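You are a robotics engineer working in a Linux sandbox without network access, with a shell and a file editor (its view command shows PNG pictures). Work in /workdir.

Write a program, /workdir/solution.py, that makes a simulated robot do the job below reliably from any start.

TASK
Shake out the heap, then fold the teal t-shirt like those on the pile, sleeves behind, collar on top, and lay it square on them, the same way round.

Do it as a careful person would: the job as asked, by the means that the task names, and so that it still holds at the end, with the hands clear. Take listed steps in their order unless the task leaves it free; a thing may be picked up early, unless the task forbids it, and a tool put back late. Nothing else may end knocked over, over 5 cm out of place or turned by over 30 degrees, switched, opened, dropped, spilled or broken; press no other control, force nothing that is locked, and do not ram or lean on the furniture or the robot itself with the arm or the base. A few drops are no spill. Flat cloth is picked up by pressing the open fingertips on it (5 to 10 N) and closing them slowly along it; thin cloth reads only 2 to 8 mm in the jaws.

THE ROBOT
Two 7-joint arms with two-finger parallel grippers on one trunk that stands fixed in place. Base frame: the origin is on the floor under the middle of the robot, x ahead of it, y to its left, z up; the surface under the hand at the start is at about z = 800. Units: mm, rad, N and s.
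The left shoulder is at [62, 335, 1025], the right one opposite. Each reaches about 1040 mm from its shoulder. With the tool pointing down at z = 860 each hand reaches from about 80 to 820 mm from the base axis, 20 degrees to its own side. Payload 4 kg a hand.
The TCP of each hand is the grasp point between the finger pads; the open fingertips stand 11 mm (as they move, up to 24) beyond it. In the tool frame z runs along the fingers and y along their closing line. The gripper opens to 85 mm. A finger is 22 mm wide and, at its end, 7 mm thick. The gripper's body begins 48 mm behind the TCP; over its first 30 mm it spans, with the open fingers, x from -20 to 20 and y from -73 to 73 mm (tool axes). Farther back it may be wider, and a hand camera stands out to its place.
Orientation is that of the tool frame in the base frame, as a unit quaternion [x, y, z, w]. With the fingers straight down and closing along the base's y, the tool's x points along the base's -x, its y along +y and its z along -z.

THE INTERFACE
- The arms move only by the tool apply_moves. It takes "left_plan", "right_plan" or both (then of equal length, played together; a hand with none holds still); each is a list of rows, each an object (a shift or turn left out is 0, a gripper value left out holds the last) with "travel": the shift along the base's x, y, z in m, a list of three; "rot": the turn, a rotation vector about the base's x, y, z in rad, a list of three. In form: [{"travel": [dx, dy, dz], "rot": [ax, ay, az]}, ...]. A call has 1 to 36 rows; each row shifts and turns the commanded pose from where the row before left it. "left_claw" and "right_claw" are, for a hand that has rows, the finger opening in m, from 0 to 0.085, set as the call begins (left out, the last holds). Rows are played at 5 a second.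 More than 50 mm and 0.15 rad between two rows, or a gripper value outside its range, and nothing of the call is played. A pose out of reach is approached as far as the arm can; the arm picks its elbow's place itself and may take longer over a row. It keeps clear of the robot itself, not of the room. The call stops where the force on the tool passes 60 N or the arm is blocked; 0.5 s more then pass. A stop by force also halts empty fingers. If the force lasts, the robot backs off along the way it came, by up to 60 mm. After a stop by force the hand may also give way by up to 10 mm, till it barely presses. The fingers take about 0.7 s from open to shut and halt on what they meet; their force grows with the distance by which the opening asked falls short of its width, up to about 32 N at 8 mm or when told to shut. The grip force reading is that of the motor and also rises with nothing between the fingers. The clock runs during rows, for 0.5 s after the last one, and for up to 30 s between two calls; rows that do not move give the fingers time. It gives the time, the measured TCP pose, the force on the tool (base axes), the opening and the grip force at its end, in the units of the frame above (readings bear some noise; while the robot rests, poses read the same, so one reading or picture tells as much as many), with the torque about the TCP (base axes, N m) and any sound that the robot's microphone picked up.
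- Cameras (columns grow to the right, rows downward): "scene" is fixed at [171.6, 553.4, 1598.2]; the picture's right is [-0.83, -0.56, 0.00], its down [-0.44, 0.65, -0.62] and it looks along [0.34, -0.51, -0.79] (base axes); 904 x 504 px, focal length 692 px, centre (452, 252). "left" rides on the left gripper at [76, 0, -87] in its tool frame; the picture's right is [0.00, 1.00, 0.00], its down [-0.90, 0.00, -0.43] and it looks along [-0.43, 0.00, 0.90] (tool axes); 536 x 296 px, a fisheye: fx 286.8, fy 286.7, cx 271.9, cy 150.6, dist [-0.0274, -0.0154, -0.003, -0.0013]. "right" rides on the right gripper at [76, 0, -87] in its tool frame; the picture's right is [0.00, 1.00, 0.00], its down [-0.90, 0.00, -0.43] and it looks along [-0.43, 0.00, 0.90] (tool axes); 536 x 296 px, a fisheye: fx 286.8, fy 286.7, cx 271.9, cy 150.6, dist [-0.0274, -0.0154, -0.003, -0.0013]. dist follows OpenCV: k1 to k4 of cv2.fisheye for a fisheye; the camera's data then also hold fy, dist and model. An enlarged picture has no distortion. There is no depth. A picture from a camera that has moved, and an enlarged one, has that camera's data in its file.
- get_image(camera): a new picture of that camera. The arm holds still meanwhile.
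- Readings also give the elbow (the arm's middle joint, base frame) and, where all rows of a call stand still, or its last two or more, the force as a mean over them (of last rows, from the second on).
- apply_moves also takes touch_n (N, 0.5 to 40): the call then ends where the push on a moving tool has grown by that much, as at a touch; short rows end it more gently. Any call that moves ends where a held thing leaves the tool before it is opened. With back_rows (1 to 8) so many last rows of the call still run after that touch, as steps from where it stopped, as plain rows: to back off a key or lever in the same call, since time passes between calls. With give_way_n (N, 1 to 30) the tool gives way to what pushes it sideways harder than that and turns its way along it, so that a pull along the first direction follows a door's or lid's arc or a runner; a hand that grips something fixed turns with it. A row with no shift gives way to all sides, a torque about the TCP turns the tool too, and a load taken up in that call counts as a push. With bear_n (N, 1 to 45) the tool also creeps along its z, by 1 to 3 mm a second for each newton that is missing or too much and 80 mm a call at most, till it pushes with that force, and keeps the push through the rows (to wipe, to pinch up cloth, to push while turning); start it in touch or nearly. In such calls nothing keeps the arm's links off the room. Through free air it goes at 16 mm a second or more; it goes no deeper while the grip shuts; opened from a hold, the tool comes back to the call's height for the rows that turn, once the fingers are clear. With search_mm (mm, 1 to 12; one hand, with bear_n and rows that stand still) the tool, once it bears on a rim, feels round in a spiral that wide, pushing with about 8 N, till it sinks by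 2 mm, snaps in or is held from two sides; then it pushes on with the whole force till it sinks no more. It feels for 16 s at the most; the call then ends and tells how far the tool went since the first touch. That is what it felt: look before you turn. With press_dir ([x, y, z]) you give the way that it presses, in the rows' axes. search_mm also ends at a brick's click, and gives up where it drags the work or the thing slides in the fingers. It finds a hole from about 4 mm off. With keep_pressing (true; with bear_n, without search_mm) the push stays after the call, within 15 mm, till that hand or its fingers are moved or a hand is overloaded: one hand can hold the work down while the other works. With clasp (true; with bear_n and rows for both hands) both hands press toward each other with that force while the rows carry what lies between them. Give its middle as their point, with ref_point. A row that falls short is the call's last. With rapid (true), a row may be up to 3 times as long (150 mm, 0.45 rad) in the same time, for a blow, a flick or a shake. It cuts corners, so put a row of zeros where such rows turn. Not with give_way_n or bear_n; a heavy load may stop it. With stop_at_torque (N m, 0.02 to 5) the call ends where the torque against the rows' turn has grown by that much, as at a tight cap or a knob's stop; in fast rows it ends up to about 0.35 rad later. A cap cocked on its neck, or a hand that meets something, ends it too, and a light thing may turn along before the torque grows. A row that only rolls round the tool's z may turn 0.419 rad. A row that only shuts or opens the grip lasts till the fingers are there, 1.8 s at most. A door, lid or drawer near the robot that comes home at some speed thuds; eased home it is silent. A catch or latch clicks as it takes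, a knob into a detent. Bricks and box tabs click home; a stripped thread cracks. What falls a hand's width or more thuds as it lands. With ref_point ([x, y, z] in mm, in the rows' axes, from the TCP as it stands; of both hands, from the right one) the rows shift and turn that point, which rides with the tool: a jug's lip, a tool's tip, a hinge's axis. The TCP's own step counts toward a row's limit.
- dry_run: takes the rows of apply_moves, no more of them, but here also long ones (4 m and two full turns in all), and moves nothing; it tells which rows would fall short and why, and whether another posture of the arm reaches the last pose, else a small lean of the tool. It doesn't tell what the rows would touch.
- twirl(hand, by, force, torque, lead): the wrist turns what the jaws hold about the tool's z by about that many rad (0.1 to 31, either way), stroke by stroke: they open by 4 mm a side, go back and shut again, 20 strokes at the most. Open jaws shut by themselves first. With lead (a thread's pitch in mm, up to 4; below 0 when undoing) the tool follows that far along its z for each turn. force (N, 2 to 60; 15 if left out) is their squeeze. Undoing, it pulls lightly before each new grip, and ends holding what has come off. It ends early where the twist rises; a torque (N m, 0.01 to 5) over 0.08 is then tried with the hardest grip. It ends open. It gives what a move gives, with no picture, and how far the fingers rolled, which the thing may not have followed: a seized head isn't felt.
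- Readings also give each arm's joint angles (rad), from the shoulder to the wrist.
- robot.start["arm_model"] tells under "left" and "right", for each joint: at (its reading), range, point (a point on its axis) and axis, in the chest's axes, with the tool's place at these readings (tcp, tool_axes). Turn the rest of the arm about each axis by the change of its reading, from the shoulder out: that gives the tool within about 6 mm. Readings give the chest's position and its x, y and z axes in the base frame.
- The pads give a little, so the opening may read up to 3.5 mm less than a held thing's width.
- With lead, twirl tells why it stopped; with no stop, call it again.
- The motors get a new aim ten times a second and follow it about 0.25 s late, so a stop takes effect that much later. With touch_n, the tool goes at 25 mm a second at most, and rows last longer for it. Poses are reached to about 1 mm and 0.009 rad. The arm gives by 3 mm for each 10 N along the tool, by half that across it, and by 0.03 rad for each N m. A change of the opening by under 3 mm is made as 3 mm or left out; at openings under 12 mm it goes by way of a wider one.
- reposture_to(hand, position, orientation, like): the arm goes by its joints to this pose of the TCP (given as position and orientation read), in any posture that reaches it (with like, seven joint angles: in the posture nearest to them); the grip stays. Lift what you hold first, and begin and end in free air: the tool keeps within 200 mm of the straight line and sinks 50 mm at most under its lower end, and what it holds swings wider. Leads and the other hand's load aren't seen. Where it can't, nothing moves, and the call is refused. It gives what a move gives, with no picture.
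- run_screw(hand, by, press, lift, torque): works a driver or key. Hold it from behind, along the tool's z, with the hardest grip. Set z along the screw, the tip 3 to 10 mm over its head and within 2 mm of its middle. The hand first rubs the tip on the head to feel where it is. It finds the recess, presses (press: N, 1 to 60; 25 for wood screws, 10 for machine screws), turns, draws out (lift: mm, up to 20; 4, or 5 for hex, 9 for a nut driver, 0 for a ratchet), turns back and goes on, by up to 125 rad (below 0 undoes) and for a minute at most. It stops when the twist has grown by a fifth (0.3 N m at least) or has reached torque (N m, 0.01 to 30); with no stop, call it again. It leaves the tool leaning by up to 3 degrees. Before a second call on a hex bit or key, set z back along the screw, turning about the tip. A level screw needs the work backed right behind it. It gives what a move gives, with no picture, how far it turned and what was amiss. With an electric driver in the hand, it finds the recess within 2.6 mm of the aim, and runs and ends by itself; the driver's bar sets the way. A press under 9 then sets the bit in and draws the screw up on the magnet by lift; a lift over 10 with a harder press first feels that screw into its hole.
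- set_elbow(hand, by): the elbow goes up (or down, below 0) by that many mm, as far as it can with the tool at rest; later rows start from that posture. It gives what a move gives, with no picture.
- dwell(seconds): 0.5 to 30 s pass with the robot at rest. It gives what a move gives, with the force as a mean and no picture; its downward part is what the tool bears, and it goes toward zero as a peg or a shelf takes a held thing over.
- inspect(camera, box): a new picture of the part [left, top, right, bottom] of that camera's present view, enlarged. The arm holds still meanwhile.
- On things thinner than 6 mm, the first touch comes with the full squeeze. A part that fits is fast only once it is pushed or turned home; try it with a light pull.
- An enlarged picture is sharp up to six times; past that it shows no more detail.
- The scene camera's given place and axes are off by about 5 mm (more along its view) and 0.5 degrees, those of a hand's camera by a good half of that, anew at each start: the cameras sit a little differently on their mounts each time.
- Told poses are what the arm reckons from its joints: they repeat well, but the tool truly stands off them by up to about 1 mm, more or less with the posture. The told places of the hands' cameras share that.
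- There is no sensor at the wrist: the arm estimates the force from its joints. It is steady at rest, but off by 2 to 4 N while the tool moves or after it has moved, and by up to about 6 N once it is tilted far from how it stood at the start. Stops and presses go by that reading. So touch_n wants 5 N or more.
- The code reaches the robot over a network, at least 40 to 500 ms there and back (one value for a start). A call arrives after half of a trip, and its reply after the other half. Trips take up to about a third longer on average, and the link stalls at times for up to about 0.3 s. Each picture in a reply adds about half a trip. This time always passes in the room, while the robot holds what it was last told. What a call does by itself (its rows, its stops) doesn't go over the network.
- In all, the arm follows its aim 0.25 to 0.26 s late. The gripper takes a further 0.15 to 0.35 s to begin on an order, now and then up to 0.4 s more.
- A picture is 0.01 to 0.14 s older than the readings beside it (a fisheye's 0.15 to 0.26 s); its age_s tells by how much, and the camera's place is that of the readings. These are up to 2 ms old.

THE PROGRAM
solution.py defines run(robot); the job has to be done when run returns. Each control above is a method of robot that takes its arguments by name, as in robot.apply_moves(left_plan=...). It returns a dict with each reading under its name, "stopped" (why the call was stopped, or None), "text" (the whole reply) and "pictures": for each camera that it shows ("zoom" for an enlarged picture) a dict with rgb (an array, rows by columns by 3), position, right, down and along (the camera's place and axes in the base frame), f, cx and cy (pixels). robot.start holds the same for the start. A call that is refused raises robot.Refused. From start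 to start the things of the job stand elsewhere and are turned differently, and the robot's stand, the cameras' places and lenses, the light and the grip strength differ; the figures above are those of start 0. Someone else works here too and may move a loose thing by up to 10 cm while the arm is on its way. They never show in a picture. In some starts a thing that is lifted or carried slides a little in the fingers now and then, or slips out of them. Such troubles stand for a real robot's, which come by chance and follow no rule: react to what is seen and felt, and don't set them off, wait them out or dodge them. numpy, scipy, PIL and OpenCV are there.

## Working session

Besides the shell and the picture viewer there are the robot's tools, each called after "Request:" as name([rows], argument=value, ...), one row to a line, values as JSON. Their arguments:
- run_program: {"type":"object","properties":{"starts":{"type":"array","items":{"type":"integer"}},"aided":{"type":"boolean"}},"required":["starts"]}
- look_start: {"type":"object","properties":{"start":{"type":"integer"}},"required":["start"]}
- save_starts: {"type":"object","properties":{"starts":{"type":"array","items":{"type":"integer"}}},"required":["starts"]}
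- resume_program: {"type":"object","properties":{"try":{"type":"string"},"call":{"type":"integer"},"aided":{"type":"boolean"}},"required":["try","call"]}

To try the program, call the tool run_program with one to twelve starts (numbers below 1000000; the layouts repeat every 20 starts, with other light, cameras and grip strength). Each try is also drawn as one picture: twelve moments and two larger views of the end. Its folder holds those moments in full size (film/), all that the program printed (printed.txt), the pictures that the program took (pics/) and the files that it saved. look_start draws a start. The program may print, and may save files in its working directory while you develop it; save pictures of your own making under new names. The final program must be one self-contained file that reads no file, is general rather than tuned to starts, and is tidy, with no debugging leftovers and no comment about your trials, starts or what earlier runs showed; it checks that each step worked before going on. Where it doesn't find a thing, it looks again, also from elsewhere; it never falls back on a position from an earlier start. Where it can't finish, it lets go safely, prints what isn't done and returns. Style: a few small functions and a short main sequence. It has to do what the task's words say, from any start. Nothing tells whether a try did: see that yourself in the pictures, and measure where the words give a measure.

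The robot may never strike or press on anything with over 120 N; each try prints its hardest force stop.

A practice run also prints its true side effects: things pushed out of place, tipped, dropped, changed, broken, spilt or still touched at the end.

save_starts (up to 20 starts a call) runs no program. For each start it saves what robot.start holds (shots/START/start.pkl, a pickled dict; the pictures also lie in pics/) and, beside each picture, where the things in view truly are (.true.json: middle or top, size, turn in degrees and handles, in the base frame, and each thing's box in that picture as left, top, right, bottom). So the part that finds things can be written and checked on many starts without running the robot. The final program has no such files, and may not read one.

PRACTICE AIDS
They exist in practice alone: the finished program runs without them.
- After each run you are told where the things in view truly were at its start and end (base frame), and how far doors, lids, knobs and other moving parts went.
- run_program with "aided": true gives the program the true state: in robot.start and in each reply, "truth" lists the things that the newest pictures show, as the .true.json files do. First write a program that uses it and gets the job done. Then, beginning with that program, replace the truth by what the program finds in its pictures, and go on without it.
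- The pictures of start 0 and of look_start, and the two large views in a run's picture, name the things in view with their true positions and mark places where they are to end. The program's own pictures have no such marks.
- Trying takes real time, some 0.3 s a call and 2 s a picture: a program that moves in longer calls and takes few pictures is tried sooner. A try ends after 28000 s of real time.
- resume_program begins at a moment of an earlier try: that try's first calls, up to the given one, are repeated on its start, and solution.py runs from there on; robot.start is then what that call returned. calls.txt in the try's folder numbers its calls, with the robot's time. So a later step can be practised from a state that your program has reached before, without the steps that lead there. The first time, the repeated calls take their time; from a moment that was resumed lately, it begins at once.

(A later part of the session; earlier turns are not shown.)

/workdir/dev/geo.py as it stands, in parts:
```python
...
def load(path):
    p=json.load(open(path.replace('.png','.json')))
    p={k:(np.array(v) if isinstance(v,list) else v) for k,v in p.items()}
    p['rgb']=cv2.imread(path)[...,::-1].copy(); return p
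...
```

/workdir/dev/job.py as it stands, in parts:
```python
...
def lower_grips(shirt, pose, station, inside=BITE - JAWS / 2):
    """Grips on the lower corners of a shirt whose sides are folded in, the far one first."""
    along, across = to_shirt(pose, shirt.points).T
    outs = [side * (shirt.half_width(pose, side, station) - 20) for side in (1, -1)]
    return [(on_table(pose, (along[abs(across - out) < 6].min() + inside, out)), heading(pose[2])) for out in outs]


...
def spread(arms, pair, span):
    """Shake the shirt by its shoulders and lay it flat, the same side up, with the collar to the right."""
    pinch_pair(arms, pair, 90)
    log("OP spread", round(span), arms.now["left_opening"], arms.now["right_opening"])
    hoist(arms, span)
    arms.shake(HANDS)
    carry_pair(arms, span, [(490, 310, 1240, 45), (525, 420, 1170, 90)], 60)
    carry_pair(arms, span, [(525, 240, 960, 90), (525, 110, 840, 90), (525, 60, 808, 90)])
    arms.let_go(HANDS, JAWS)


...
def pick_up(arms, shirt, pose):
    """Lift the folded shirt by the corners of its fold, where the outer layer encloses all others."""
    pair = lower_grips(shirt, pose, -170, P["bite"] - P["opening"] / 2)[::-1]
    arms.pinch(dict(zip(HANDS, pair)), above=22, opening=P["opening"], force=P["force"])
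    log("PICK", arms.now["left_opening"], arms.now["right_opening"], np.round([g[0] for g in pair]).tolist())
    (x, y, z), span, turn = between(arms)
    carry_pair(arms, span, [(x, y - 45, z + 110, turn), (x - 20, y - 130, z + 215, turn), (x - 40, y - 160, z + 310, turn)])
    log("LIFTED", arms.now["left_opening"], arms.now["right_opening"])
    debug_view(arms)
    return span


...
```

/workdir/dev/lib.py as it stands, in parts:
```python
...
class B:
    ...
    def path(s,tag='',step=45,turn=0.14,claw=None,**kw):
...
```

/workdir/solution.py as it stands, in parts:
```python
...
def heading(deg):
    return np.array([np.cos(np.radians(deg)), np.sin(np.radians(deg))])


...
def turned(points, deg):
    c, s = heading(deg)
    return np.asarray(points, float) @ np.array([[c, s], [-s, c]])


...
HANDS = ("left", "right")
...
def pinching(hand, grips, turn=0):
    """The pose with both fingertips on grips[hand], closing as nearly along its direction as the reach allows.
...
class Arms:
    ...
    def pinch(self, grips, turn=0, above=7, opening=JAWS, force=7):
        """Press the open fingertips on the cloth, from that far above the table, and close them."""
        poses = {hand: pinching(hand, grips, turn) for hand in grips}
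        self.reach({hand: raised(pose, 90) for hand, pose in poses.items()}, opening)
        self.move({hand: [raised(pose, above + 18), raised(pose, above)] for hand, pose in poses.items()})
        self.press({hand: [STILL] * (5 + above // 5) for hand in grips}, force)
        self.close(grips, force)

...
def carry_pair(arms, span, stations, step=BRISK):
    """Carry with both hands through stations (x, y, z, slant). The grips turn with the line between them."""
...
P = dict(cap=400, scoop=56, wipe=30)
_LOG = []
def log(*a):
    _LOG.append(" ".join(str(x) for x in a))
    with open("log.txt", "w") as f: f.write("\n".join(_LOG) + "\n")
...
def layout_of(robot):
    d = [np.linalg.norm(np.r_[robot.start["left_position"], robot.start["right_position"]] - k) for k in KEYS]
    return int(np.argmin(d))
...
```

```bash
cd /workdir && cut -c1-330 runs/013_start5/log.txt | head -70
```

```text
#1 t=8.4 w=6 repostu reposture<unwind L[508, 391, 1086, 0, 0, -180] f[0, 0, 0] o85.1 R[380, -250, 1180, 25, 0, 0] f[-1, 1, 0] o85.1  
      q [0.5, 0.4, 1.0, 1.3, -0.3, 1.6, -2.7] [0.1, -0.3, -0.2, 1.7, 0.1, 1.3, -0.3]
#2 t=15.9 w=11 repostu reposture<unwind L[390, 230, 1310, 25, 0, 0] f[1, 1, 1] o85.1 R[380, -250, 1180, 25, 0, 0] f[-2, -1, -2] o85.1  
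      q [0.2, -0.1, -0.2, 1.1, 0.2, 1.7, -0.4] [0.1, -0.3, -0.2, 1.7, 0.1, 1.3, -0.3]
@ poses [[461.0, 250.0, 805.0, 26.0, -1.0, -3.0], [610.0, 243.0, 806.0, 34.0, -2.0, -3.0]]
#3 t=18.7 w=15 apply_m reach<hover L[459, 252, 937, 26, -2, -3] f[-2, 5, -4] o40.0 R[605, 226, 949, 29, 1, -3] f[1, -2, 1] o40.0  
      q [0.1, 0.1, -0.1, 2.2, 0.2, 0.4, -0.4] [1.0, 1.0, -0.0, 0.6, 0.4, 1.2, -1.1]
@ E(526, 247) TROUBLE the right hand fell short [0.1, 0.1, -0.1, 2.2, 0.2, 0.4, -0.4] [1.0, 1.0, -0.0, 0.6, 0.4, 1.2, -1.1]
#4 t=22.1 w=18 apply_m reach<withdraw L[393, 228, 1312, 25, 0, 0] f[1, 1, 1] o85.1 R[379, -248, 1179, 25, -1, 0] f[-2, 0, -1] o84.7  
      q [0.2, -0.1, -0.2, 1.1, 0.2, 1.7, -0.4] [0.2, -0.3, -0.2, 1.7, 0.1, 1.3, -0.4]
@ poses [[429.0, 236.0, 804.0, 22.0, -2.0, -5.0], [579.0, 223.0, 804.0, 24.0, -2.0, -5.0]]
#5 t=25.9 w=21 apply_m reach<hover L[429, 236, 941, 22, -2, -5] f[2, 0, -2] o40.3 R[578, 222, 940, 24, -2, -5] f[0, 0, -1] o40.0  
      q [0.2, 0.0, -0.2, 2.2, 0.2, 0.5, -0.4] [1.0, 1.1, 0.0, 0.4, 0.4, 1.4, -1.1]
@ dry every row is in reach
#6 t=29.2 w=24 apply_m carry_pair<whole L[389, 77, 1118, 20, -16, -5] f[0, -1, 0] o40.3 R[538, 62, 1120, 9, 8, -5] f[0, -1, -1] o40.0  
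      q [0.3, -0.1, -0.3, 1.7, -0.1, 1.0, -0.5] [0.6, 0.6, -0.2, 0.7, 0.1, 1.6, -0.8]
#7 t=35.3 w=28 apply_m carry_pair<lay_on_pile L[586, -226, 1157, 26, -28, -79] f[2, -1, -1] o40.3 R[612, -374, 1155, 20, -1, -79] f[0, -1, 0] o40.0  
      q [0.7, 0.7, -0.3, 0.7, 0.3, 1.1, 0.5] [0.0, 0.3, 0.2, 1.1, -0.1, 1.4, -1.3]
#8 t=39.1 w=31 apply_m carry_pair<lay_on_pile L[386, -262, 926, 3, -5, -79] f[3, 0, 0] o40.3 R[413, -409, 927, 0, 0, -79] f[0, 0, 0] o40.0  
      q [1.0, 0.9, -0.3, 0.8, 0.2, 1.4, 0.2] [-0.1, 0.2, 0.2, 1.9, -0.0, 1.0, -1.1]
#9 t=40.3 w=32 apply_m lay_on_pile<whole L[387, -262, 926, 3, -5, -79] f[3, 0, 0] o32.6 R[413, -409, 927, 0, 0, -79] f[0, 0, 0] o31.8  
      q [1.0, 0.9, -0.3, 0.8, 0.2, 1.4, 0.2] [-0.1, 0.2, 0.2, 1.9, -0.0, 1.0, -1.1]
#10 t=41.5 w=34 apply_m lay_on_pile<whole L[362, -266, 926, 3, -6, -79] f[2, -2, 0] o32.6 R[389, -413, 928, 0, 0, -79] f[0, 1, 1] o31.8  
      q [1.0, 0.9, -0.3, 0.8, 0.2, 1.3, 0.2] [-0.1, 0.2, 0.2, 2.0, -0.0, 1.0, -1.1]
#11 t=42.3 w=34 apply_m let_go<lay_on_pile L[362, -266, 926, 3, -5, -79] f[2, -2, 0] o32.6 R[389, -413, 927, 0, 0, -79] f[0, 1, 0] o31.8  
      q [1.0, 0.9, -0.3, 0.8, 0.2, 1.4, 0.2] [-0.1, 0.2, 0.2, 2.0, -0.0, 1.0, -1.1]
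#12 t=43.4 w=35 apply_m let_go<lay_on_pile L[362, -265, 996, 3, -7, -79] f[1, -2, 0] o32.6 R[389, -413, 997, 0, 0, -79] f[0, 0, 0] o31.8  
      q [1.0, 0.8, -0.3, 0.7, 0.2, 1.5, 0.2] [-0.1, 0.1, 0.2, 1.8, -0.0, 1.2, -1.1]
@ E(494, 230) ok [1.0, 0.8, -0.3, 0.7, 0.2, 1.5, 0.2] [-0.1, 0.1, 0.2, 1.8, -0.0, 1.2, -1.1]
#13 t=46.1 w=37 apply_m reach<withdraw L[390, 230, 1310, 25, 0, 0] f[1, 1, -1] o85.1 R[382, -250, 1179, 25, 0, 0] f[0, 0, 0] o85.1  
      q [0.4, -0.1, -0.1, 1.1, 0.2, 1.7, -0.4] [0.2, -0.3, -0.1, 1.7, 0.1, 1.3, -0.3]
@ poses [[475.0, 223.0, 805.0, 26.0, 1.0, 2.0], [625.0, 228.0, 805.0, 28.0, 1.0, 2.0]]
#14 t=49.0 w=40 apply_m reach<hover L[474, 223, 938, 26, 1, 2] f[-2, -1, -3] o40.0 R[625, 227, 940, 28, 1, 2] f[0, 1, 1] o40.0  
      q [0.6, 0.1, 0.2, 2.2, 0.4, 0.5, -0.7] [0.9, 1.1, -0.0, 0.4, 0.4, 1.3, -0.9]
@ dry every row is in reach
#15 t=52.3 w=43 apply_m carry_pair<whole L[435, 63, 1122, 21, -15, 2] f[4, 0, -1] o40.0 R[583, 69, 1121, 15, 11, 2] f[-1, 1, 0] o40.0  
      q [0.6, 0.0, -0.0, 1.7, -0.0, 1.0, -0.6] [0.6, 0.6, -0.3, 0.7, 0.2, 1.5, -0.7]
#16 t=58.3 w=49 apply_m carry_pair<lay_on_pile L[613, -268, 1155, 30, -32, -100] f[3, 1, -1] o40.0 R[587, -417, 1155, 6, 0, -100] f[-1, 0, 0] o40.0  
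      q [0.8, 0.7, -0.1, 0.7, 0.1, 1.0, 0.9] [-0.1, 0.5, 0.2, 0.8, -0.1, 1.8, -1.5]
#17 t=62.0 w=53 apply_m carry_pair<lay_on_pile L[414, -232, 927, 2, -4, -101] f[0, 0, 1] o40.0 R[387, -380, 926, 4, -1, -101] f[-1, 1, 2] o40.0  
      q [1.0, 0.9, -0.1, 0.8, 0.1, 1.4, 0.7] [0.0, 0.1, 0.2, 2.1, -0.0, 0.9, -1.6]
#18 t=63.1 w=54 apply_m lay_on_pile<whole L[414, -232, 927, 2, -4, -101] f[0, 0, 1] o31.8 R[387, -380, 926, 4, -1, -101] f[-1, 1, 1] o31.8  
      q [1.0, 0.9, -0.1, 0.8, 0.1, 1.4, 0.7] [0.0, 0.1, 0.2, 2.1, -0.0, 0.9, -1.6]
#19 t=64.5 w=55 apply_m lay_on_pile<whole L[389, -228, 927, 2, -4, -101] f[1, 0, 0] o31.8 R[363, -376, 926, 4, -1, -101] f[1, 0, -1] o31.8  
      q [1.0, 0.8, -0.1, 0.9, 0.1, 1.3, 0.7] [0.0, 0.1, 0.2, 2.1, -0.0, 0.9, -1.6]
#20 t=65.3 w=56 apply_m let_go<lay_on_pile L[389, -228, 927, 2, -4, -101] f[1, 0, 0] o31.8 R[363, -376, 926, 4, -1, -101] f[1, 0, -1] o31.8  
      q [1.0, 0.8, -0.1, 0.9, 0.1, 1.3, 0.7] [0.0, 0.1, 0.2, 2.1, -0.0, 0.9, -1.6]
#21 t=66.3 w=57 apply_m let_go<lay_on_pile L[389, -227, 996, 3, -5, -101] f[0, 0, -1] o31.8 R[362, -376, 997, 4, 0, -101] f[0, 0, 0] o31.8  
      q [1.0, 0.8, -0.1, 0.8, 0.1, 1.5, 0.7] [0.0, -0.0, 0.2, 2.0, -0.0, 1.1, -1.6]
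@ E(540, 225) ok [1.0, 0.8, -0.1, 0.8, 0.1, 1.5, 0.7] [0.0, -0.0, 0.2, 2.0, -0.0, 1.1, -1.6]
#22 t=69.4 w=61 apply_m reach<withdraw L[390, 228, 1310, 25, 0, 0] f[1, 0, 0] o85.1 R[381, -250, 1180, 25, 0, 0] f[-1, 1, -1] o84.7  
      q [0.7, -0.1, 0.2, 1.1, 0.2, 1.7, -0.4] [0.3, -0.3, -0.1, 1.7, 0.1, 1.3, -0.4]
@ poses [[446.0, 263.0, 804.0, 22.0, -3.0, -7.0], [593.0, 245.0, 806.0, 36.0, -4.0, -7.0]]
#23 t=72.4 w=65 apply_m reach<hover L[445, 263, 939, 22, -3, -7] f[0, 0, 1] o39.6 R[580, 215, 956, 26, 0, -7] f[-2, -1, -1] o39.6  
      q [0.5, 0.0, 0.3, 2.2, 0.0, 0.5, -0.1] [1.0, 1.0, 0.1, 0.6, 0.3, 1.3, -1.1]
@ E(510, 255) TROUBLE the right hand fell short [0.5, 0.0, 0.3, 2.2, 0.0, 0.5, -0.1] [1.0, 1.0, 0.1, 0.6, 0.3, 1.3, -1.1]
#24 t=75.8 w=69 apply_m reach<withdraw L[391, 231, 1310, 25, 0, 0] f[-1, -1, 0] o85.1 R[381, -249, 1181, 25, 0, 0] f[-2, -1, 0] o85.1  
      q [0.7, -0.1, 0.2, 1.1, 0.2, 1.7, -0.4] [0.3, -0.3, -0.1, 1.7, 0.1, 1.3, -0.4]
```

View /workdir/runs/013_start5/film.png

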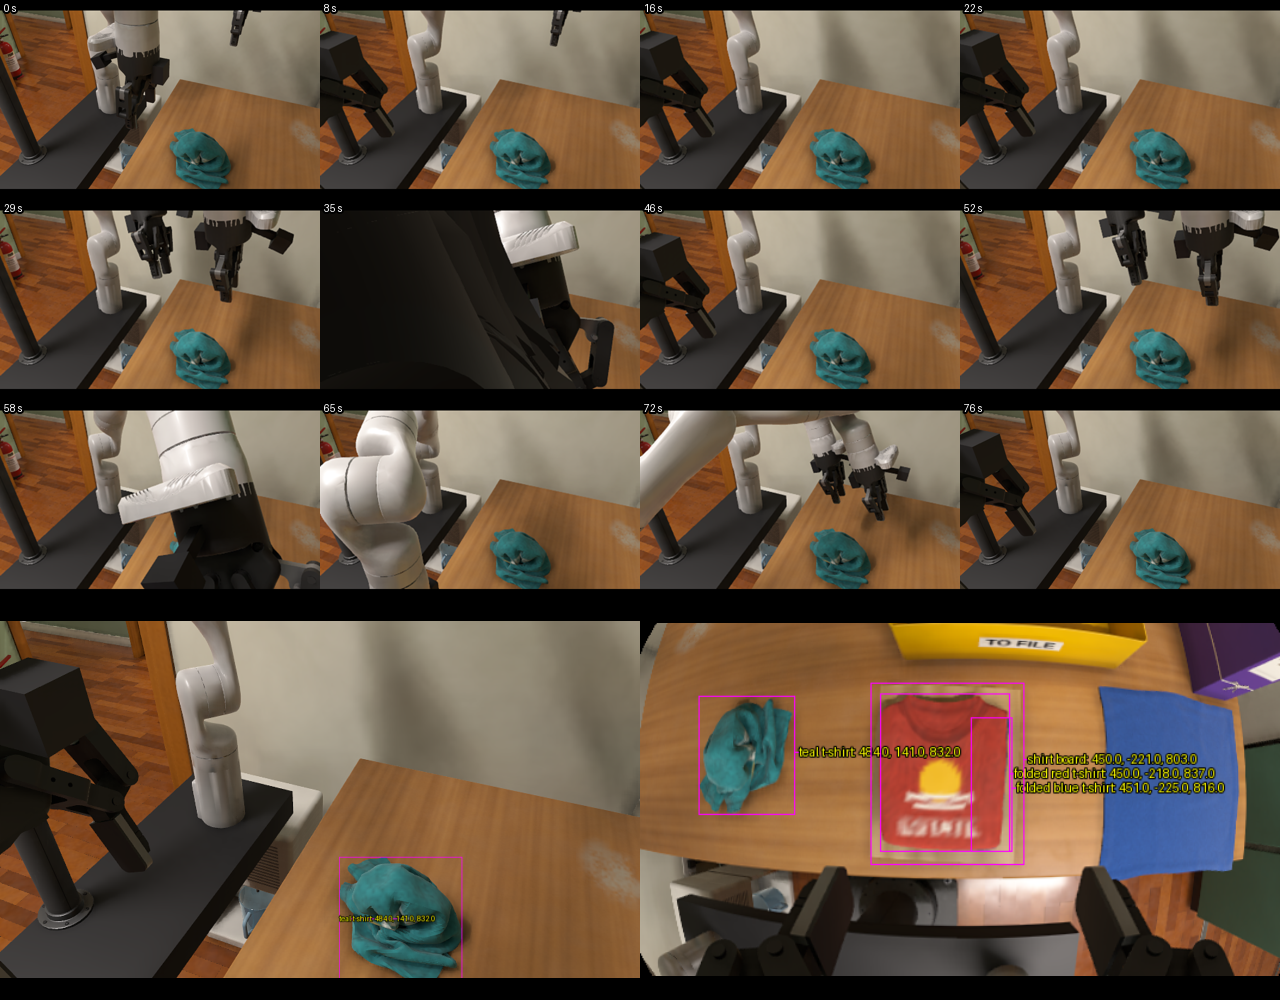

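```bash
cd /workdir && cat dev/t8.py dev/fake.py dev/build.sh dev/t6.py && for s in runs/012_start*; do echo $s $(grep -v '^#\|^      q\|TRUTH' $s/log.txt | grep -n 'BUNDLE' | head -1) $(grep -B1 -m1 '^BUNDLE' $s/log.txt | head -1 | cut -c1-30); done
```

```text
import sys,glob,os; sys.path.insert(0,'/workdir/dev'); sys.path.insert(0,'/workdir')
from geo import load,save
from fake import Fake
import solution
from solution import *
def lg(*a):
    if a and str(a[0]).startswith('#') and len(sys.argv)>1: print(str(a[0])[:150])
    solution._LOG.append("")
    if a and not str(a[0]).startswith(('#',' ')): print(*a)
solution.log=lg; solution.close_view=lambda a:None; P["cap"]=1e9
class F(Fake):
    seq=[7,21,37,54,72,90,103,116,135,129,132,162]
    def inspect(s,camera,box):
        return dict(s.s,pictures={'zoom':load(f'/workdir/runs/011_start5/pics/{s.seq.pop(0):03d}_zoom.png')})
solution.DIAGONAL=530
solution.DIAGONAL=560
import builtins
n=[0]; _b=solution.between
def eg(shirt,hand,origin,_e=solution.end_grip):
    n[0]+=1
    if n[0]==3: solution.DIAGONAL=0
    return _e(shirt,hand,origin)
solution.end_grip=eg
solution._run(F(5))
import sys,pickle,os; sys.path.insert(0,'/workdir/dev'); sys.path.insert(0,'/workdir')
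import numpy as np
from scipy.spatial.transform import Rotation as R
from geo import load
class Fake:
    fake=True
    class Refused(Exception): pass
    def __init__(s,k):
        s.start=pickle.load(open(f'/workdir/shots/{k}/start.pkl','rb')); s.s=dict(s.start); s.s['text']=''; s.s['stopped']=None
    def reposture_to(s,hand,position,orientation,like):
        s.s[hand+'_position']=position; s.s[hand+'_orientation']=orientation; s.s[hand+'_joint angles']=like; return dict(s.s)
    def apply_moves(s,rapid=False,**a):
        m=3 if rapid else 1
        for h in ('left','right'):
            for r in a.get(h+'_plan',[]):
                assert np.linalg.norm(r['travel'])<=0.05*m and np.linalg.norm(r.get('rot',[0,0,0]))<=0.15*m,(r,m)
                s.s[h+'_position']=list(np.array(s.s[h+'_position'])+1000*np.array(r['travel']))
                s.s[h+'_orientation']=list((R.from_rotvec(r.get('rot',[0,0,0]))*R.from_quat(s.s[h+'_orientation'])).as_quat())
            if h+'_claw' in a: s.s[h+'_opening']=max(a[h+'_claw']*1000,2.5)
        s.s['time']+=0.2*len(a.get('left_plan',a.get('right_plan')))+0.7
        return dict(s.s)
    def inspect(s,camera,box):
        return dict(s.s,pictures={'zoom':load('/workdir/runs/004_start1/pics/'+('005' if camera=='left' or s.s['right_position'][1]>-250 else '006')+'_zoom.png')})
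    def dwell(s,seconds): return dict(s.s)
    def get_image(s,camera): return dict(s.s)
if __name__=='__main__':
    import solution; os.chdir('/tmp'); solution.run(Fake(int(sys.argv[1])))
cd /workdir; cat dev/vis.py dev/mot.py dev/job.py dev/hooks.py dev/${1:-e8}.py > solution.py
import sys,glob,os; sys.path.insert(0,'dev')
from geo import *
T=[]
for s in sys.argv[2].split(','):
    fs=sorted(glob.glob(f'runs/{sys.argv[1]}_start{s}/pics/*zoom.png'))
    for f in fs:
        p=load(f); c=p['position']
        if c[1]<-100 and p['f']>400:
            im=ortho(p,865,x=(c[0]-135,c[0]+185),y=(c[1]-150,c[1]+150),s=0.7).copy()
            cv2.putText(im,s+':'+os.path.basename(f)[:3],(5,20),0,0.7,(255,255,255),2); T.append(im[:450,:420])
while len(T)%4: T.append(T[0]*0)
save('pics/v.png',np.vstack([np.hstack(T[i:i+4]) for i in range(0,len(T),4)]))
runs/012_start10 19:BUNDLE [519. 101. 267.] [223. 193.] 0.895 TRUTH {'own_corners': [[483
runs/012_start11 26:BUNDLE [509. 121. 263.] [227. 184.] 0.908 TRUTH {'own_corners': [[440
runs/012_start12 28:BUNDLE [494. 107. 265.] [222. 200.] 0.89 TRUTH {'own_corners': [[444
runs/012_start13 20:BUNDLE [507. 99. 269.] [234. 201.] 0.89 TRUTH {'own_corners': [[444
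runs/012_start15
runs/012_start16 17:BUNDLE [526. 97. 266.] [232. 191.] 0.853 TRUTH {'own_corners': [[414
runs/012_start17 24:BUNDLE [535. 93. 269.] [230. 189.] 0.93 TRUTH {'own_corners': [[492
runs/012_start18 19:BUNDLE [514. 109. 263.] [226. 190.] 0.9 TRUTH {'own_corners': [[455
runs/012_start19
runs/012_start2
runs/012_start3
runs/012_start9
```

```bash
cd /workdir && python - <<'E'
import re
s=open('dev/job.py').read()
s=s.replace("""    carry_pair(arms, span, [(490, 310, 1240, 45), (525, 420, 1170, 90)], 60)
    carry_pair(arms, span, [(525, 240, 960, 90), (525, 110, 840, 90), (525, 60, 808, 90)])""","""    carry_pair(arms, span, [(490, 300, 1240, 45), (525, 405, 1170, 90)], 60)
    carry_pair(arms, span, [(525, 225, 960, 90), (525, 95, 840, 90), (525, 45, 808, 90)])""")
s=s.replace("""    pair = lower_grips(shirt, pose, -170, P["bite"] - P["opening"] / 2)[::-1]
    arms.pinch(dict(zip(HANDS, pair)), above=22, opening=P["opening"], force=P["force"])
    log("PICK", arms.now["left_opening"], arms.now["right_opening"], np.round([g[0] for g in pair]).tolist())
""","""    (far, along), near = lower_grips(shirt, pose, -170, P["bite"] - P["opening"] / 2)
    arms.pinch({"left": near, "right": (far, turned(along, 20))}, above=22, opening=P["opening"], force=P["force"])
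    log("PICK", arms.now["left_opening"], arms.now["right_opening"], np.round([near[0], far]).tolist())
""")
open('dev/job.py','w').write(s)
E
cat > dev/e8.py <<'E'

_run, _check = run, check_pile
def check_pile(arms, pile):
    try: _check(arms, pile); log("GOOD")
    except Trouble as why: log("BAD", why)
    raise RuntimeError("first check")
def run(robot):
    k = layout_of(robot); k = ORDER.index(k) if k in ORDER else 0
    P.update(cap=400, wipe=(0, 25)[k // 2 % 2], **(dict(opening=40, bite=28, force=7), dict(opening=50, bite=36, force=10))[k % 2])
    log(k, P)
    try: _run(robot)
    except Exception: log(traceback.format_exc())
ORDER=[0,1,2,3,4,5,6,7,8,9,14,19]
E
sh dev/build.sh && cat > dev/t8.py <<'E'
import sys,glob,os; sys.path.insert(0,'/workdir/dev'); sys.path.insert(0,'/workdir')
from geo import load,save
from fake import Fake
import solution
from solution import *
os.chdir('/tmp')
def lg(*a):
    if a and str(a[0]).startswith('#') and len(sys.argv)>1: print(str(a[0])[:170])
    solution._LOG.append("")
    if a and not str(a[0]).startswith(('#',' ')): print(*a)
solution.log=lg; solution.close_view=lambda a:None; P.update(cap=1e9,wipe=25,opening=40,bite=28,force=7)
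class F(Fake):
    seq=[7,21,37,72,90,103,116,135,129,132,162]
    def inspect(s,camera,box):
        return dict(s.s,pictures={'zoom':load(f'/workdir/runs/011_start5/pics/{s.seq.pop(0):03d}_zoom.png')})
solution.DIAGONAL=0
solution.check_pile=solution._check
solution._run(F(5))
E
python dev/t8.py | tail -30
python - <<'E'
import sys; sys.path.insert(0,'/workdir')
from solution import *
for c,turn in (((526,247),-93),((494,230),-95),((540,225),-88),((510,255),-97),((535,260),-97),((530,235),-93)):
    pair=[(np.array(c)+turned((0,s*75),turn),heading(turn+20*(s>0))) for s in (-1,1)]
    g=dict(zip(HANDS,pair)); print([np.round(pinching(h,g)).tolist() for h in g])
E
```

```text
FIT 27444 False 0.197 [394. 130. 190.]
OP shake_out right 2.5
SPAN 285 2.5
SPAN 541 2.5
STRETCHED 561
FIT 88868 False 0.622 [556. 294. 140.]
CREASED 0.959 [593. 301. 141.  -0. 126.]
OP spread 278 2.5 2.5
FIT 135888 False 0.939 [522. 101. 264.]
FOLD 1 [92. 92.] [236.  89.] 2.5 2.5
FIRST 0.946 [531. 102. 263. 354.  96.]
FOLD -1 [85. 94.] [195.  82.] 2.5 2.5
STRIP [522. 108. 265.] [428. 198.] 0.942
HEM [336. 337.] 2.5 2.5
BUNDLE [524. 113. 267.] [240. 202.] 0.899
PILE [[443.2, -218.0], -1.2, [227.7, 189.3], [431.7, -215.3], 842.6]
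PICK 2.5 2.5 [[452.0, 234.0], [607.0, 238.0]]
LIFTED 2.5 2.5
CHECK [[4.0, 12.0], [-1.0, 7.0]] [230. 209.] 0.867 224.0 [7. 7.]
The teal shirt lies folded on the pile.
[[461.0, 250.0, 805.0, 26.0, -1.0, -3.0], [611.0, 246.0, 804.0, 23.0, 7.0, 17.0]]
[[429.0, 236.0, 804.0, 22.0, -2.0, -5.0], [579.0, 226.0, 803.0, 15.0, 4.0, 15.0]]
[[475.0, 223.0, 805.0, 26.0, 1.0, 2.0], [624.0, 231.0, 804.0, 20.0, 8.0, 22.0]]
[[446.0, 263.0, 804.0, 22.0, -3.0, -7.0], [594.0, 248.0, 804.0, 23.0, 5.0, 13.0]]
[[470.0, 268.0, 805.0, 26.0, -3.0, -7.0], [619.0, 253.0, 805.0, 27.0, 6.0, 13.0]]
[[465.0, 238.0, 805.0, 26.0, -1.0, -3.0], [615.0, 234.0, 804.0, 21.0, 6.0, 17.0]]
```

Request:
run_program(starts=[0,1,2,3,4,5,6,7,8,9,14,19], aided=true)

```text
start 0: the program ran to its end; ended at 400 s after 168 calls; force stops 0; side effects: none; picture: runs/014_start0/film.png
truly, at the start (base frame, mm): teal t-shirt middle [490.0, 159.0, 832.0], its own corners (two of the hem, then the upper outer ends) [[411.0, 155.0, 801.0], [483.0, 163.0, 801.0], [539.0, 61.0, 801.0], [435.0, 236.0, 801.0]], the middle of its top edge [574.0, 137.0, 805.0], 21% lying open; folded red t-shirt middle [442.0, -258.0, 837.0], turned -91.0 degrees; folded blue t-shirt middle [443.0, -264.0, 816.0], turned -92.0 degrees; shirt board middle [442.0, -261.0, 803.0], turned -92.0 degrees
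truly, at the end (base frame, mm): teal t-shirt middle [560.0, 204.0, 805.0], its own corners (two of the hem, then the upper outer ends) [[742.0, 359.0, 826.0], [753.0, 67.0, 814.0], [483.0, 12.0, 801.0], [437.0, 429.0, 804.0]], the middle of its top edge [360.0, 192.0, 802.0], 87% lying open

start 1: the program ran to its end; ended at 292 s after 125 calls; force stops 0; side effects: none; picture: runs/014_start1/film.png
truly, at the start (base frame, mm): teal t-shirt middle [484.0, 141.0, 832.0], its own corners (two of the hem, then the upper outer ends) [[563.0, 146.0, 801.0], [491.0, 137.0, 801.0], [435.0, 239.0, 801.0], [539.0, 64.0, 801.0]], the middle of its top edge [400.0, 163.0, 805.0], 20% lying open; folded red t-shirt middle [455.0, -168.0, 837.0], turned -83.0 degrees; folded blue t-shirt middle [459.0, -168.0, 816.0], turned -84.0 degrees; shirt board middle [455.0, -171.0, 803.0], turned -83.0 degrees
truly, at the end (base frame, mm): teal t-shirt middle [403.0, -151.0, 858.0], its own corners (two of the hem, then the upper outer ends) [[435.0, -50.0, 804.0], [444.0, -202.0, 854.0], [443.0, -140.0, 854.0], [461.0, -152.0, 849.0]], the middle of its top edge [543.0, -148.0, 849.0], 30% lying open; folded red t-shirt middle [455.0, -169.0, 837.0], turned -83.0 degrees; folded blue t-shirt middle [459.0, -168.0, 816.0], turned -84.0 degrees; shirt board middle [455.0, -171.0, 803.0], turned -83.0 degrees

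start 2: the program ran to its end; ended at 401 s after 180 calls; force stops 0; side effects: sample tee is still touched; picture: runs/014_start2/film.png
truly, at the start (base frame, mm): teal t-shirt middle [490.0, 159.0, 832.0], its own corners (two of the hem, then the upper outer ends) [[411.0, 155.0, 801.0], [483.0, 163.0, 801.0], [539.0, 61.0, 801.0], [435.0, 236.0, 801.0]], the middle of its top edge [574.0, 137.0, 805.0], 21% lying open; folded red t-shirt middle [468.0, -242.0, 837.0], turned -93.0 degrees; folded blue t-shirt middle [469.0, -249.0, 816.0], turned -94.0 degrees; shirt board middle [468.0, -245.0, 803.0], turned -94.0 degrees
truly, at the end (base frame, mm): teal t-shirt middle [584.0, 211.0, 804.0], its own corners (two of the hem, then the upper outer ends) [[734.0, 377.0, 820.0], [748.0, 67.0, 812.0], [496.0, -20.0, 811.0], [457.0, 439.0, 806.0]], the middle of its top edge [386.0, 199.0, 802.0], 89% lying open; filing crate middle [767.0, -330.0, 860.0], turned -90.0 degrees; folded red t-shirt middle [468.0, -242.0, 837.0], turned -93.0 degrees; shirt board middle [468.0, -245.0, 803.0], turned -94.0 degrees; folded blue t-shirt middle [469.0, -249.0, 816.0], turned -94.0 degrees

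start 3: the program ran to its end; ended at 305 s after 139 calls; force stops 0; side effects: none; picture: runs/014_start3/film.png
truly, at the start (base frame, mm): teal t-shirt middle [484.0, 141.0, 832.0], its own corners (two of the hem, then the upper outer ends) [[563.0, 145.0, 801.0], [491.0, 137.0, 801.0], [435.0, 239.0, 801.0], [539.0, 64.0, 801.0]], the middle of its top edge [400.0, 163.0, 805.0], 20% lying open; folded red t-shirt middle [458.0, -216.0, 837.0], turned -93.0 degrees; folded blue t-shirt middle [459.0, -223.0, 816.0], turned -94.0 degrees; shirt board middle [458.0, -218.0, 803.0], turned -93.0 degrees
truly, at the end (base frame, mm): teal t-shirt middle [415.0, -197.0, 855.0], its own corners (two of the hem, then the upper outer ends) [[468.0, -96.0, 808.0], [433.0, -270.0, 854.0], [454.0, -187.0, 859.0], [480.0, -179.0, 853.0]], the middle of its top edge [560.0, -216.0, 849.0], 33% lying open; folded red t-shirt middle [458.0, -216.0, 837.0], turned -92.0 degrees; folded blue t-shirt middle [459.0, -223.0, 816.0], turned -94.0 degrees; shirt board middle [458.0, -218.0, 803.0], turned -93.0 degrees

start 4: the program ran to its end; ended at 365 s after 178 calls; force stops 0; side effects: none; picture: runs/014_start4/film.png
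truly, at the start (base frame, mm): teal t-shirt middle [490.0, 159.0, 832.0], its own corners (two of the hem, then the upper outer ends) [[411.0, 155.0, 801.0], [483.0, 163.0, 801.0], [539.0, 61.0, 801.0], [435.0, 236.0, 801.0]], the middle of its top edge [574.0, 137.0, 805.0], 21% lying open; folded red t-shirt middle [461.0, -307.0, 837.0], turned -96.0 degrees; folded blue t-shirt middle [462.0, -317.0, 816.0], turned -97.0 degrees; shirt board middle [461.0, -310.0, 803.0], turned -97.0 degrees
truly, at the end (base frame, mm): teal t-shirt middle [448.0, -292.0, 854.0], its own corners (two of the hem, then the upper outer ends) [[515.0, -197.0, 802.0], [470.0, -377.0, 858.0], [488.0, -291.0, 850.0], [548.0, -246.0, 854.0]], the middle of its top edge [577.0, -348.0, 843.0], 38% lying open; folded red t-shirt middle [461.0, -307.0, 837.0], turned -96.0 degrees; folded blue t-shirt middle [462.0, -317.0, 816.0], turned -97.0 degrees; shirt board middle [461.0, -310.0, 803.0], turned -97.0 degrees

start 5: the program ran to its end; ended at 232 s after 112 calls; force stops 0; side effects: none; picture: runs/014_start5/film.png
truly, at the start (base frame, mm): teal t-shirt middle [484.0, 141.0, 832.0], its own corners (two of the hem, then the upper outer ends) [[563.0, 146.0, 801.0], [491.0, 137.0, 801.0], [435.0, 239.0, 801.0], [539.0, 64.0, 801.0]], the middle of its top edge [400.0, 163.0, 805.0], 20% lying open; folded red t-shirt middle [450.0, -218.0, 837.0], turned -92.0 degrees; folded blue t-shirt middle [451.0, -225.0, 816.0], turned -93.0 degrees; shirt board middle [450.0, -221.0, 803.0], turned -93.0 degrees
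truly, at the end (base frame, mm): teal t-shirt middle [395.0, -198.0, 858.0], its own corners (two of the hem, then the upper outer ends) [[462.0, -123.0, 811.0], [426.0, -247.0, 850.0], [445.0, -206.0, 858.0], [438.0, -202.0, 851.0]], the middle of its top edge [530.0, -202.0, 849.0], 30% lying open; folded red t-shirt middle [450.0, -218.0, 837.0], turned -92.0 degrees; folded blue t-shirt middle [451.0, -225.0, 816.0], turned -93.0 degrees; shirt board middle [450.0, -221.0, 803.0], turned -93.0 degrees

start 6: the program ran to its end; ended at 358 s after 152 calls; force stops 0; side effects: none; picture: runs/014_start6/film.png
truly, at the start (base frame, mm): teal t-shirt middle [490.0, 159.0, 832.0], its own corners (two of the hem, then the upper outer ends) [[411.0, 155.0, 801.0], [483.0, 163.0, 801.0], [539.0, 61.0, 801.0], [435.0, 236.0, 801.0]], the middle of its top edge [574.0, 137.0, 805.0], 21% lying open; folded red t-shirt middle [465.0, -302.0, 837.0], turned -92.0 degrees; folded blue t-shirt middle [466.0, -309.0, 816.0], turned -93.0 degrees; shirt board middle [465.0, -305.0, 803.0], turned -93.0 degrees
truly, at the end (base frame, mm): teal t-shirt middle [424.0, -295.0, 857.0], its own corners (two of the hem, then the upper outer ends) [[473.0, -211.0, 818.0], [429.0, -362.0, 850.0], [462.0, -305.0, 848.0], [525.0, -275.0, 854.0]], the middle of its top edge [565.0, -327.0, 849.0], 36% lying open; folded red t-shirt middle [464.0, -302.0, 837.0], turned -92.0 degrees; folded blue t-shirt middle [466.0, -309.0, 816.0], turned -93.0 degrees; shirt board middle [465.0, -305.0, 803.0], turned -93.0 degrees

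start 7: the program ran to its end; ended at 339 s after 139 calls; force stops 0; side effects: none; picture: runs/014_start7/film.png
truly, at the start (base frame, mm): teal t-shirt middle [490.0, 159.0, 832.0], its own corners (two of the hem, then the upper outer ends) [[411.0, 155.0, 801.0], [483.0, 163.0, 801.0], [539.0, 61.0, 801.0], [435.0, 236.0, 801.0]], the middle of its top edge [574.0, 137.0, 805.0], 21% lying open; folded red t-shirt middle [456.0, -209.0, 837.0], turned -90.0 degrees; folded blue t-shirt middle [458.0, -215.0, 816.0], turned -92.0 degrees; shirt board middle [456.0, -212.0, 803.0], turned -91.0 degrees
truly, at the end (base frame, mm): teal t-shirt middle [399.0, -195.0, 856.0], its own corners (two of the hem, then the upper outer ends) [[449.0, -100.0, 807.0], [434.0, -245.0, 851.0], [438.0, -193.0, 855.0], [484.0, -212.0, 849.0]], the middle of its top edge [545.0, -204.0, 849.0], 31% lying open; folded red t-shirt middle [456.0, -209.0, 837.0], turned -90.0 degrees; folded blue t-shirt middle [458.0, -215.0, 816.0], turned -92.0 degrees; shirt board middle [456.0, -212.0, 803.0], turned -91.0 degrees

start 8: the program ran to its end; ended at 338 s after 138 calls; force stops 0; side effects: none; picture: runs/014_start8/film.png
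truly, at the start (base frame, mm): teal t-shirt middle [490.0, 159.0, 832.0], its own corners (two of the hem, then the upper outer ends) [[411.0, 155.0, 801.0], [483.0, 163.0, 801.0], [539.0, 61.0, 801.0], [435.0, 236.0, 801.0]], the middle of its top edge [574.0, 137.0, 805.0], 21% lying open; folded red t-shirt middle [471.0, -251.0, 837.0], turned -90.0 degrees; folded blue t-shirt middle [473.0, -257.0, 816.0], turned -92.0 degrees; shirt board middle [472.0, -254.0, 803.0], turned -91.0 degrees
truly, at the end (base frame, mm): teal t-shirt middle [421.0, -230.0, 852.0], its own corners (two of the hem, then the upper outer ends) [[464.0, -142.0, 802.0], [440.0, -306.0, 852.0], [454.0, -245.0, 855.0], [484.0, -226.0, 858.0]], the middle of its top edge [565.0, -240.0, 849.0], 34% lying open; folded red t-shirt middle [471.0, -251.0, 837.0], turned -90.0 degrees; folded blue t-shirt middle [473.0, -257.0, 816.0], turned -92.0 degrees; shirt board middle [472.0, -254.0, 803.0], turned -91.0 degrees

start 9: the program ran to its end; ended at 403 s after 164 calls; force stops 0; side effects: none; picture: runs/014_start9/film.png
truly, at the start (base frame, mm): teal t-shirt middle [490.0, 159.0, 832.0], its own corners (two of the hem, then the upper outer ends) [[411.0, 155.0, 801.0], [483.0, 163.0, 801.0], [539.0, 61.0, 801.0], [435.0, 236.0, 801.0]], the middle of its top edge [574.0, 137.0, 805.0], 21% lying open; folded red t-shirt middle [475.0, -166.0, 837.0], turned -86.0 degrees; folded blue t-shirt middle [479.0, -169.0, 816.0], turned -88.0 degrees; shirt board middle [475.0, -169.0, 803.0], turned -87.0 degrees
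truly, at the end (base frame, mm): teal t-shirt middle [632.0, 228.0, 809.0], its own corners (two of the hem, then the upper outer ends) [[658.0, -17.0, 802.0], [605.0, 157.0, 807.0], [699.0, 453.0, 814.0], [444.0, 141.0, 806.0]], the middle of its top edge [546.0, 384.0, 804.0], 60% lying open; folded red t-shirt middle [475.0, -167.0, 837.0], turned -86.0 degrees; folded blue t-shirt middle [479.0, -169.0, 816.0], turned -88.0 degrees; shirt board middle [475.0, -169.0, 803.0], turned -87.0 degrees

start 14: the program ran to its end; ended at 400 s after 169 calls; force stops 0; side effects: sample tee is still touched; picture: runs/014_start14/film.png
truly, at the start (base frame, mm): teal t-shirt middle [484.0, 141.0, 832.0], its own corners (two of the hem, then the upper outer ends) [[563.0, 145.0, 801.0], [491.0, 137.0, 801.0], [435.0, 239.0, 801.0], [539.0, 64.0, 801.0]], the middle of its top edge [400.0, 163.0, 805.0], 20% lying open; folded red t-shirt middle [460.0, -229.0, 837.0], turned -81.0 degrees; folded blue t-shirt middle [465.0, -227.0, 816.0], turned -83.0 degrees; shirt board middle [461.0, -231.0, 803.0], turned -82.0 degrees
truly, at the end (base frame, mm): teal t-shirt middle [440.0, 267.0, 1206.0], its own corners (two of the hem, then the upper outer ends) [[457.0, 173.0, 1062.0], [435.0, 9.0, 1290.0], [403.0, 227.0, 1039.0], [461.0, 486.0, 1214.0]], the middle of its top edge [396.0, 424.0, 1213.0], 27% lying open

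start 19: the program ran to its end; ended at 263 s after 126 calls; force stops 0; side effects: none; picture: runs/014_start19/film.png
truly, at the start (base frame, mm): teal t-shirt middle [490.0, 159.0, 832.0], its own corners (two of the hem, then the upper outer ends) [[411.0, 155.0, 801.0], [483.0, 163.0, 801.0], [539.0, 61.0, 801.0], [435.0, 236.0, 801.0]], the middle of its top edge [574.0, 137.0, 805.0], 21% lying open; folded red t-shirt middle [443.0, -211.0, 837.0], turned -89.0 degrees; folded blue t-shirt middle [445.0, -215.0, 816.0], turned -90.0 degrees; shirt board middle [443.0, -213.0, 803.0], turned -90.0 degrees
truly, at the end (base frame, mm): teal t-shirt middle [396.0, -193.0, 855.0], its own corners (two of the hem, then the upper outer ends) [[440.0, -121.0, 826.0], [427.0, -256.0, 853.0], [460.0, -178.0, 849.0], [446.0, -174.0, 849.0]], the middle of its top edge [539.0, -202.0, 849.0], 34% lying open; folded red t-shirt middle [443.0, -211.0, 837.0], turned -89.0 degrees; folded blue t-shirt middle [445.0, -215.0, 816.0], turned -90.0 degrees; shirt board middle [443.0, -213.0, 803.0], turned -90.0 degrees
```

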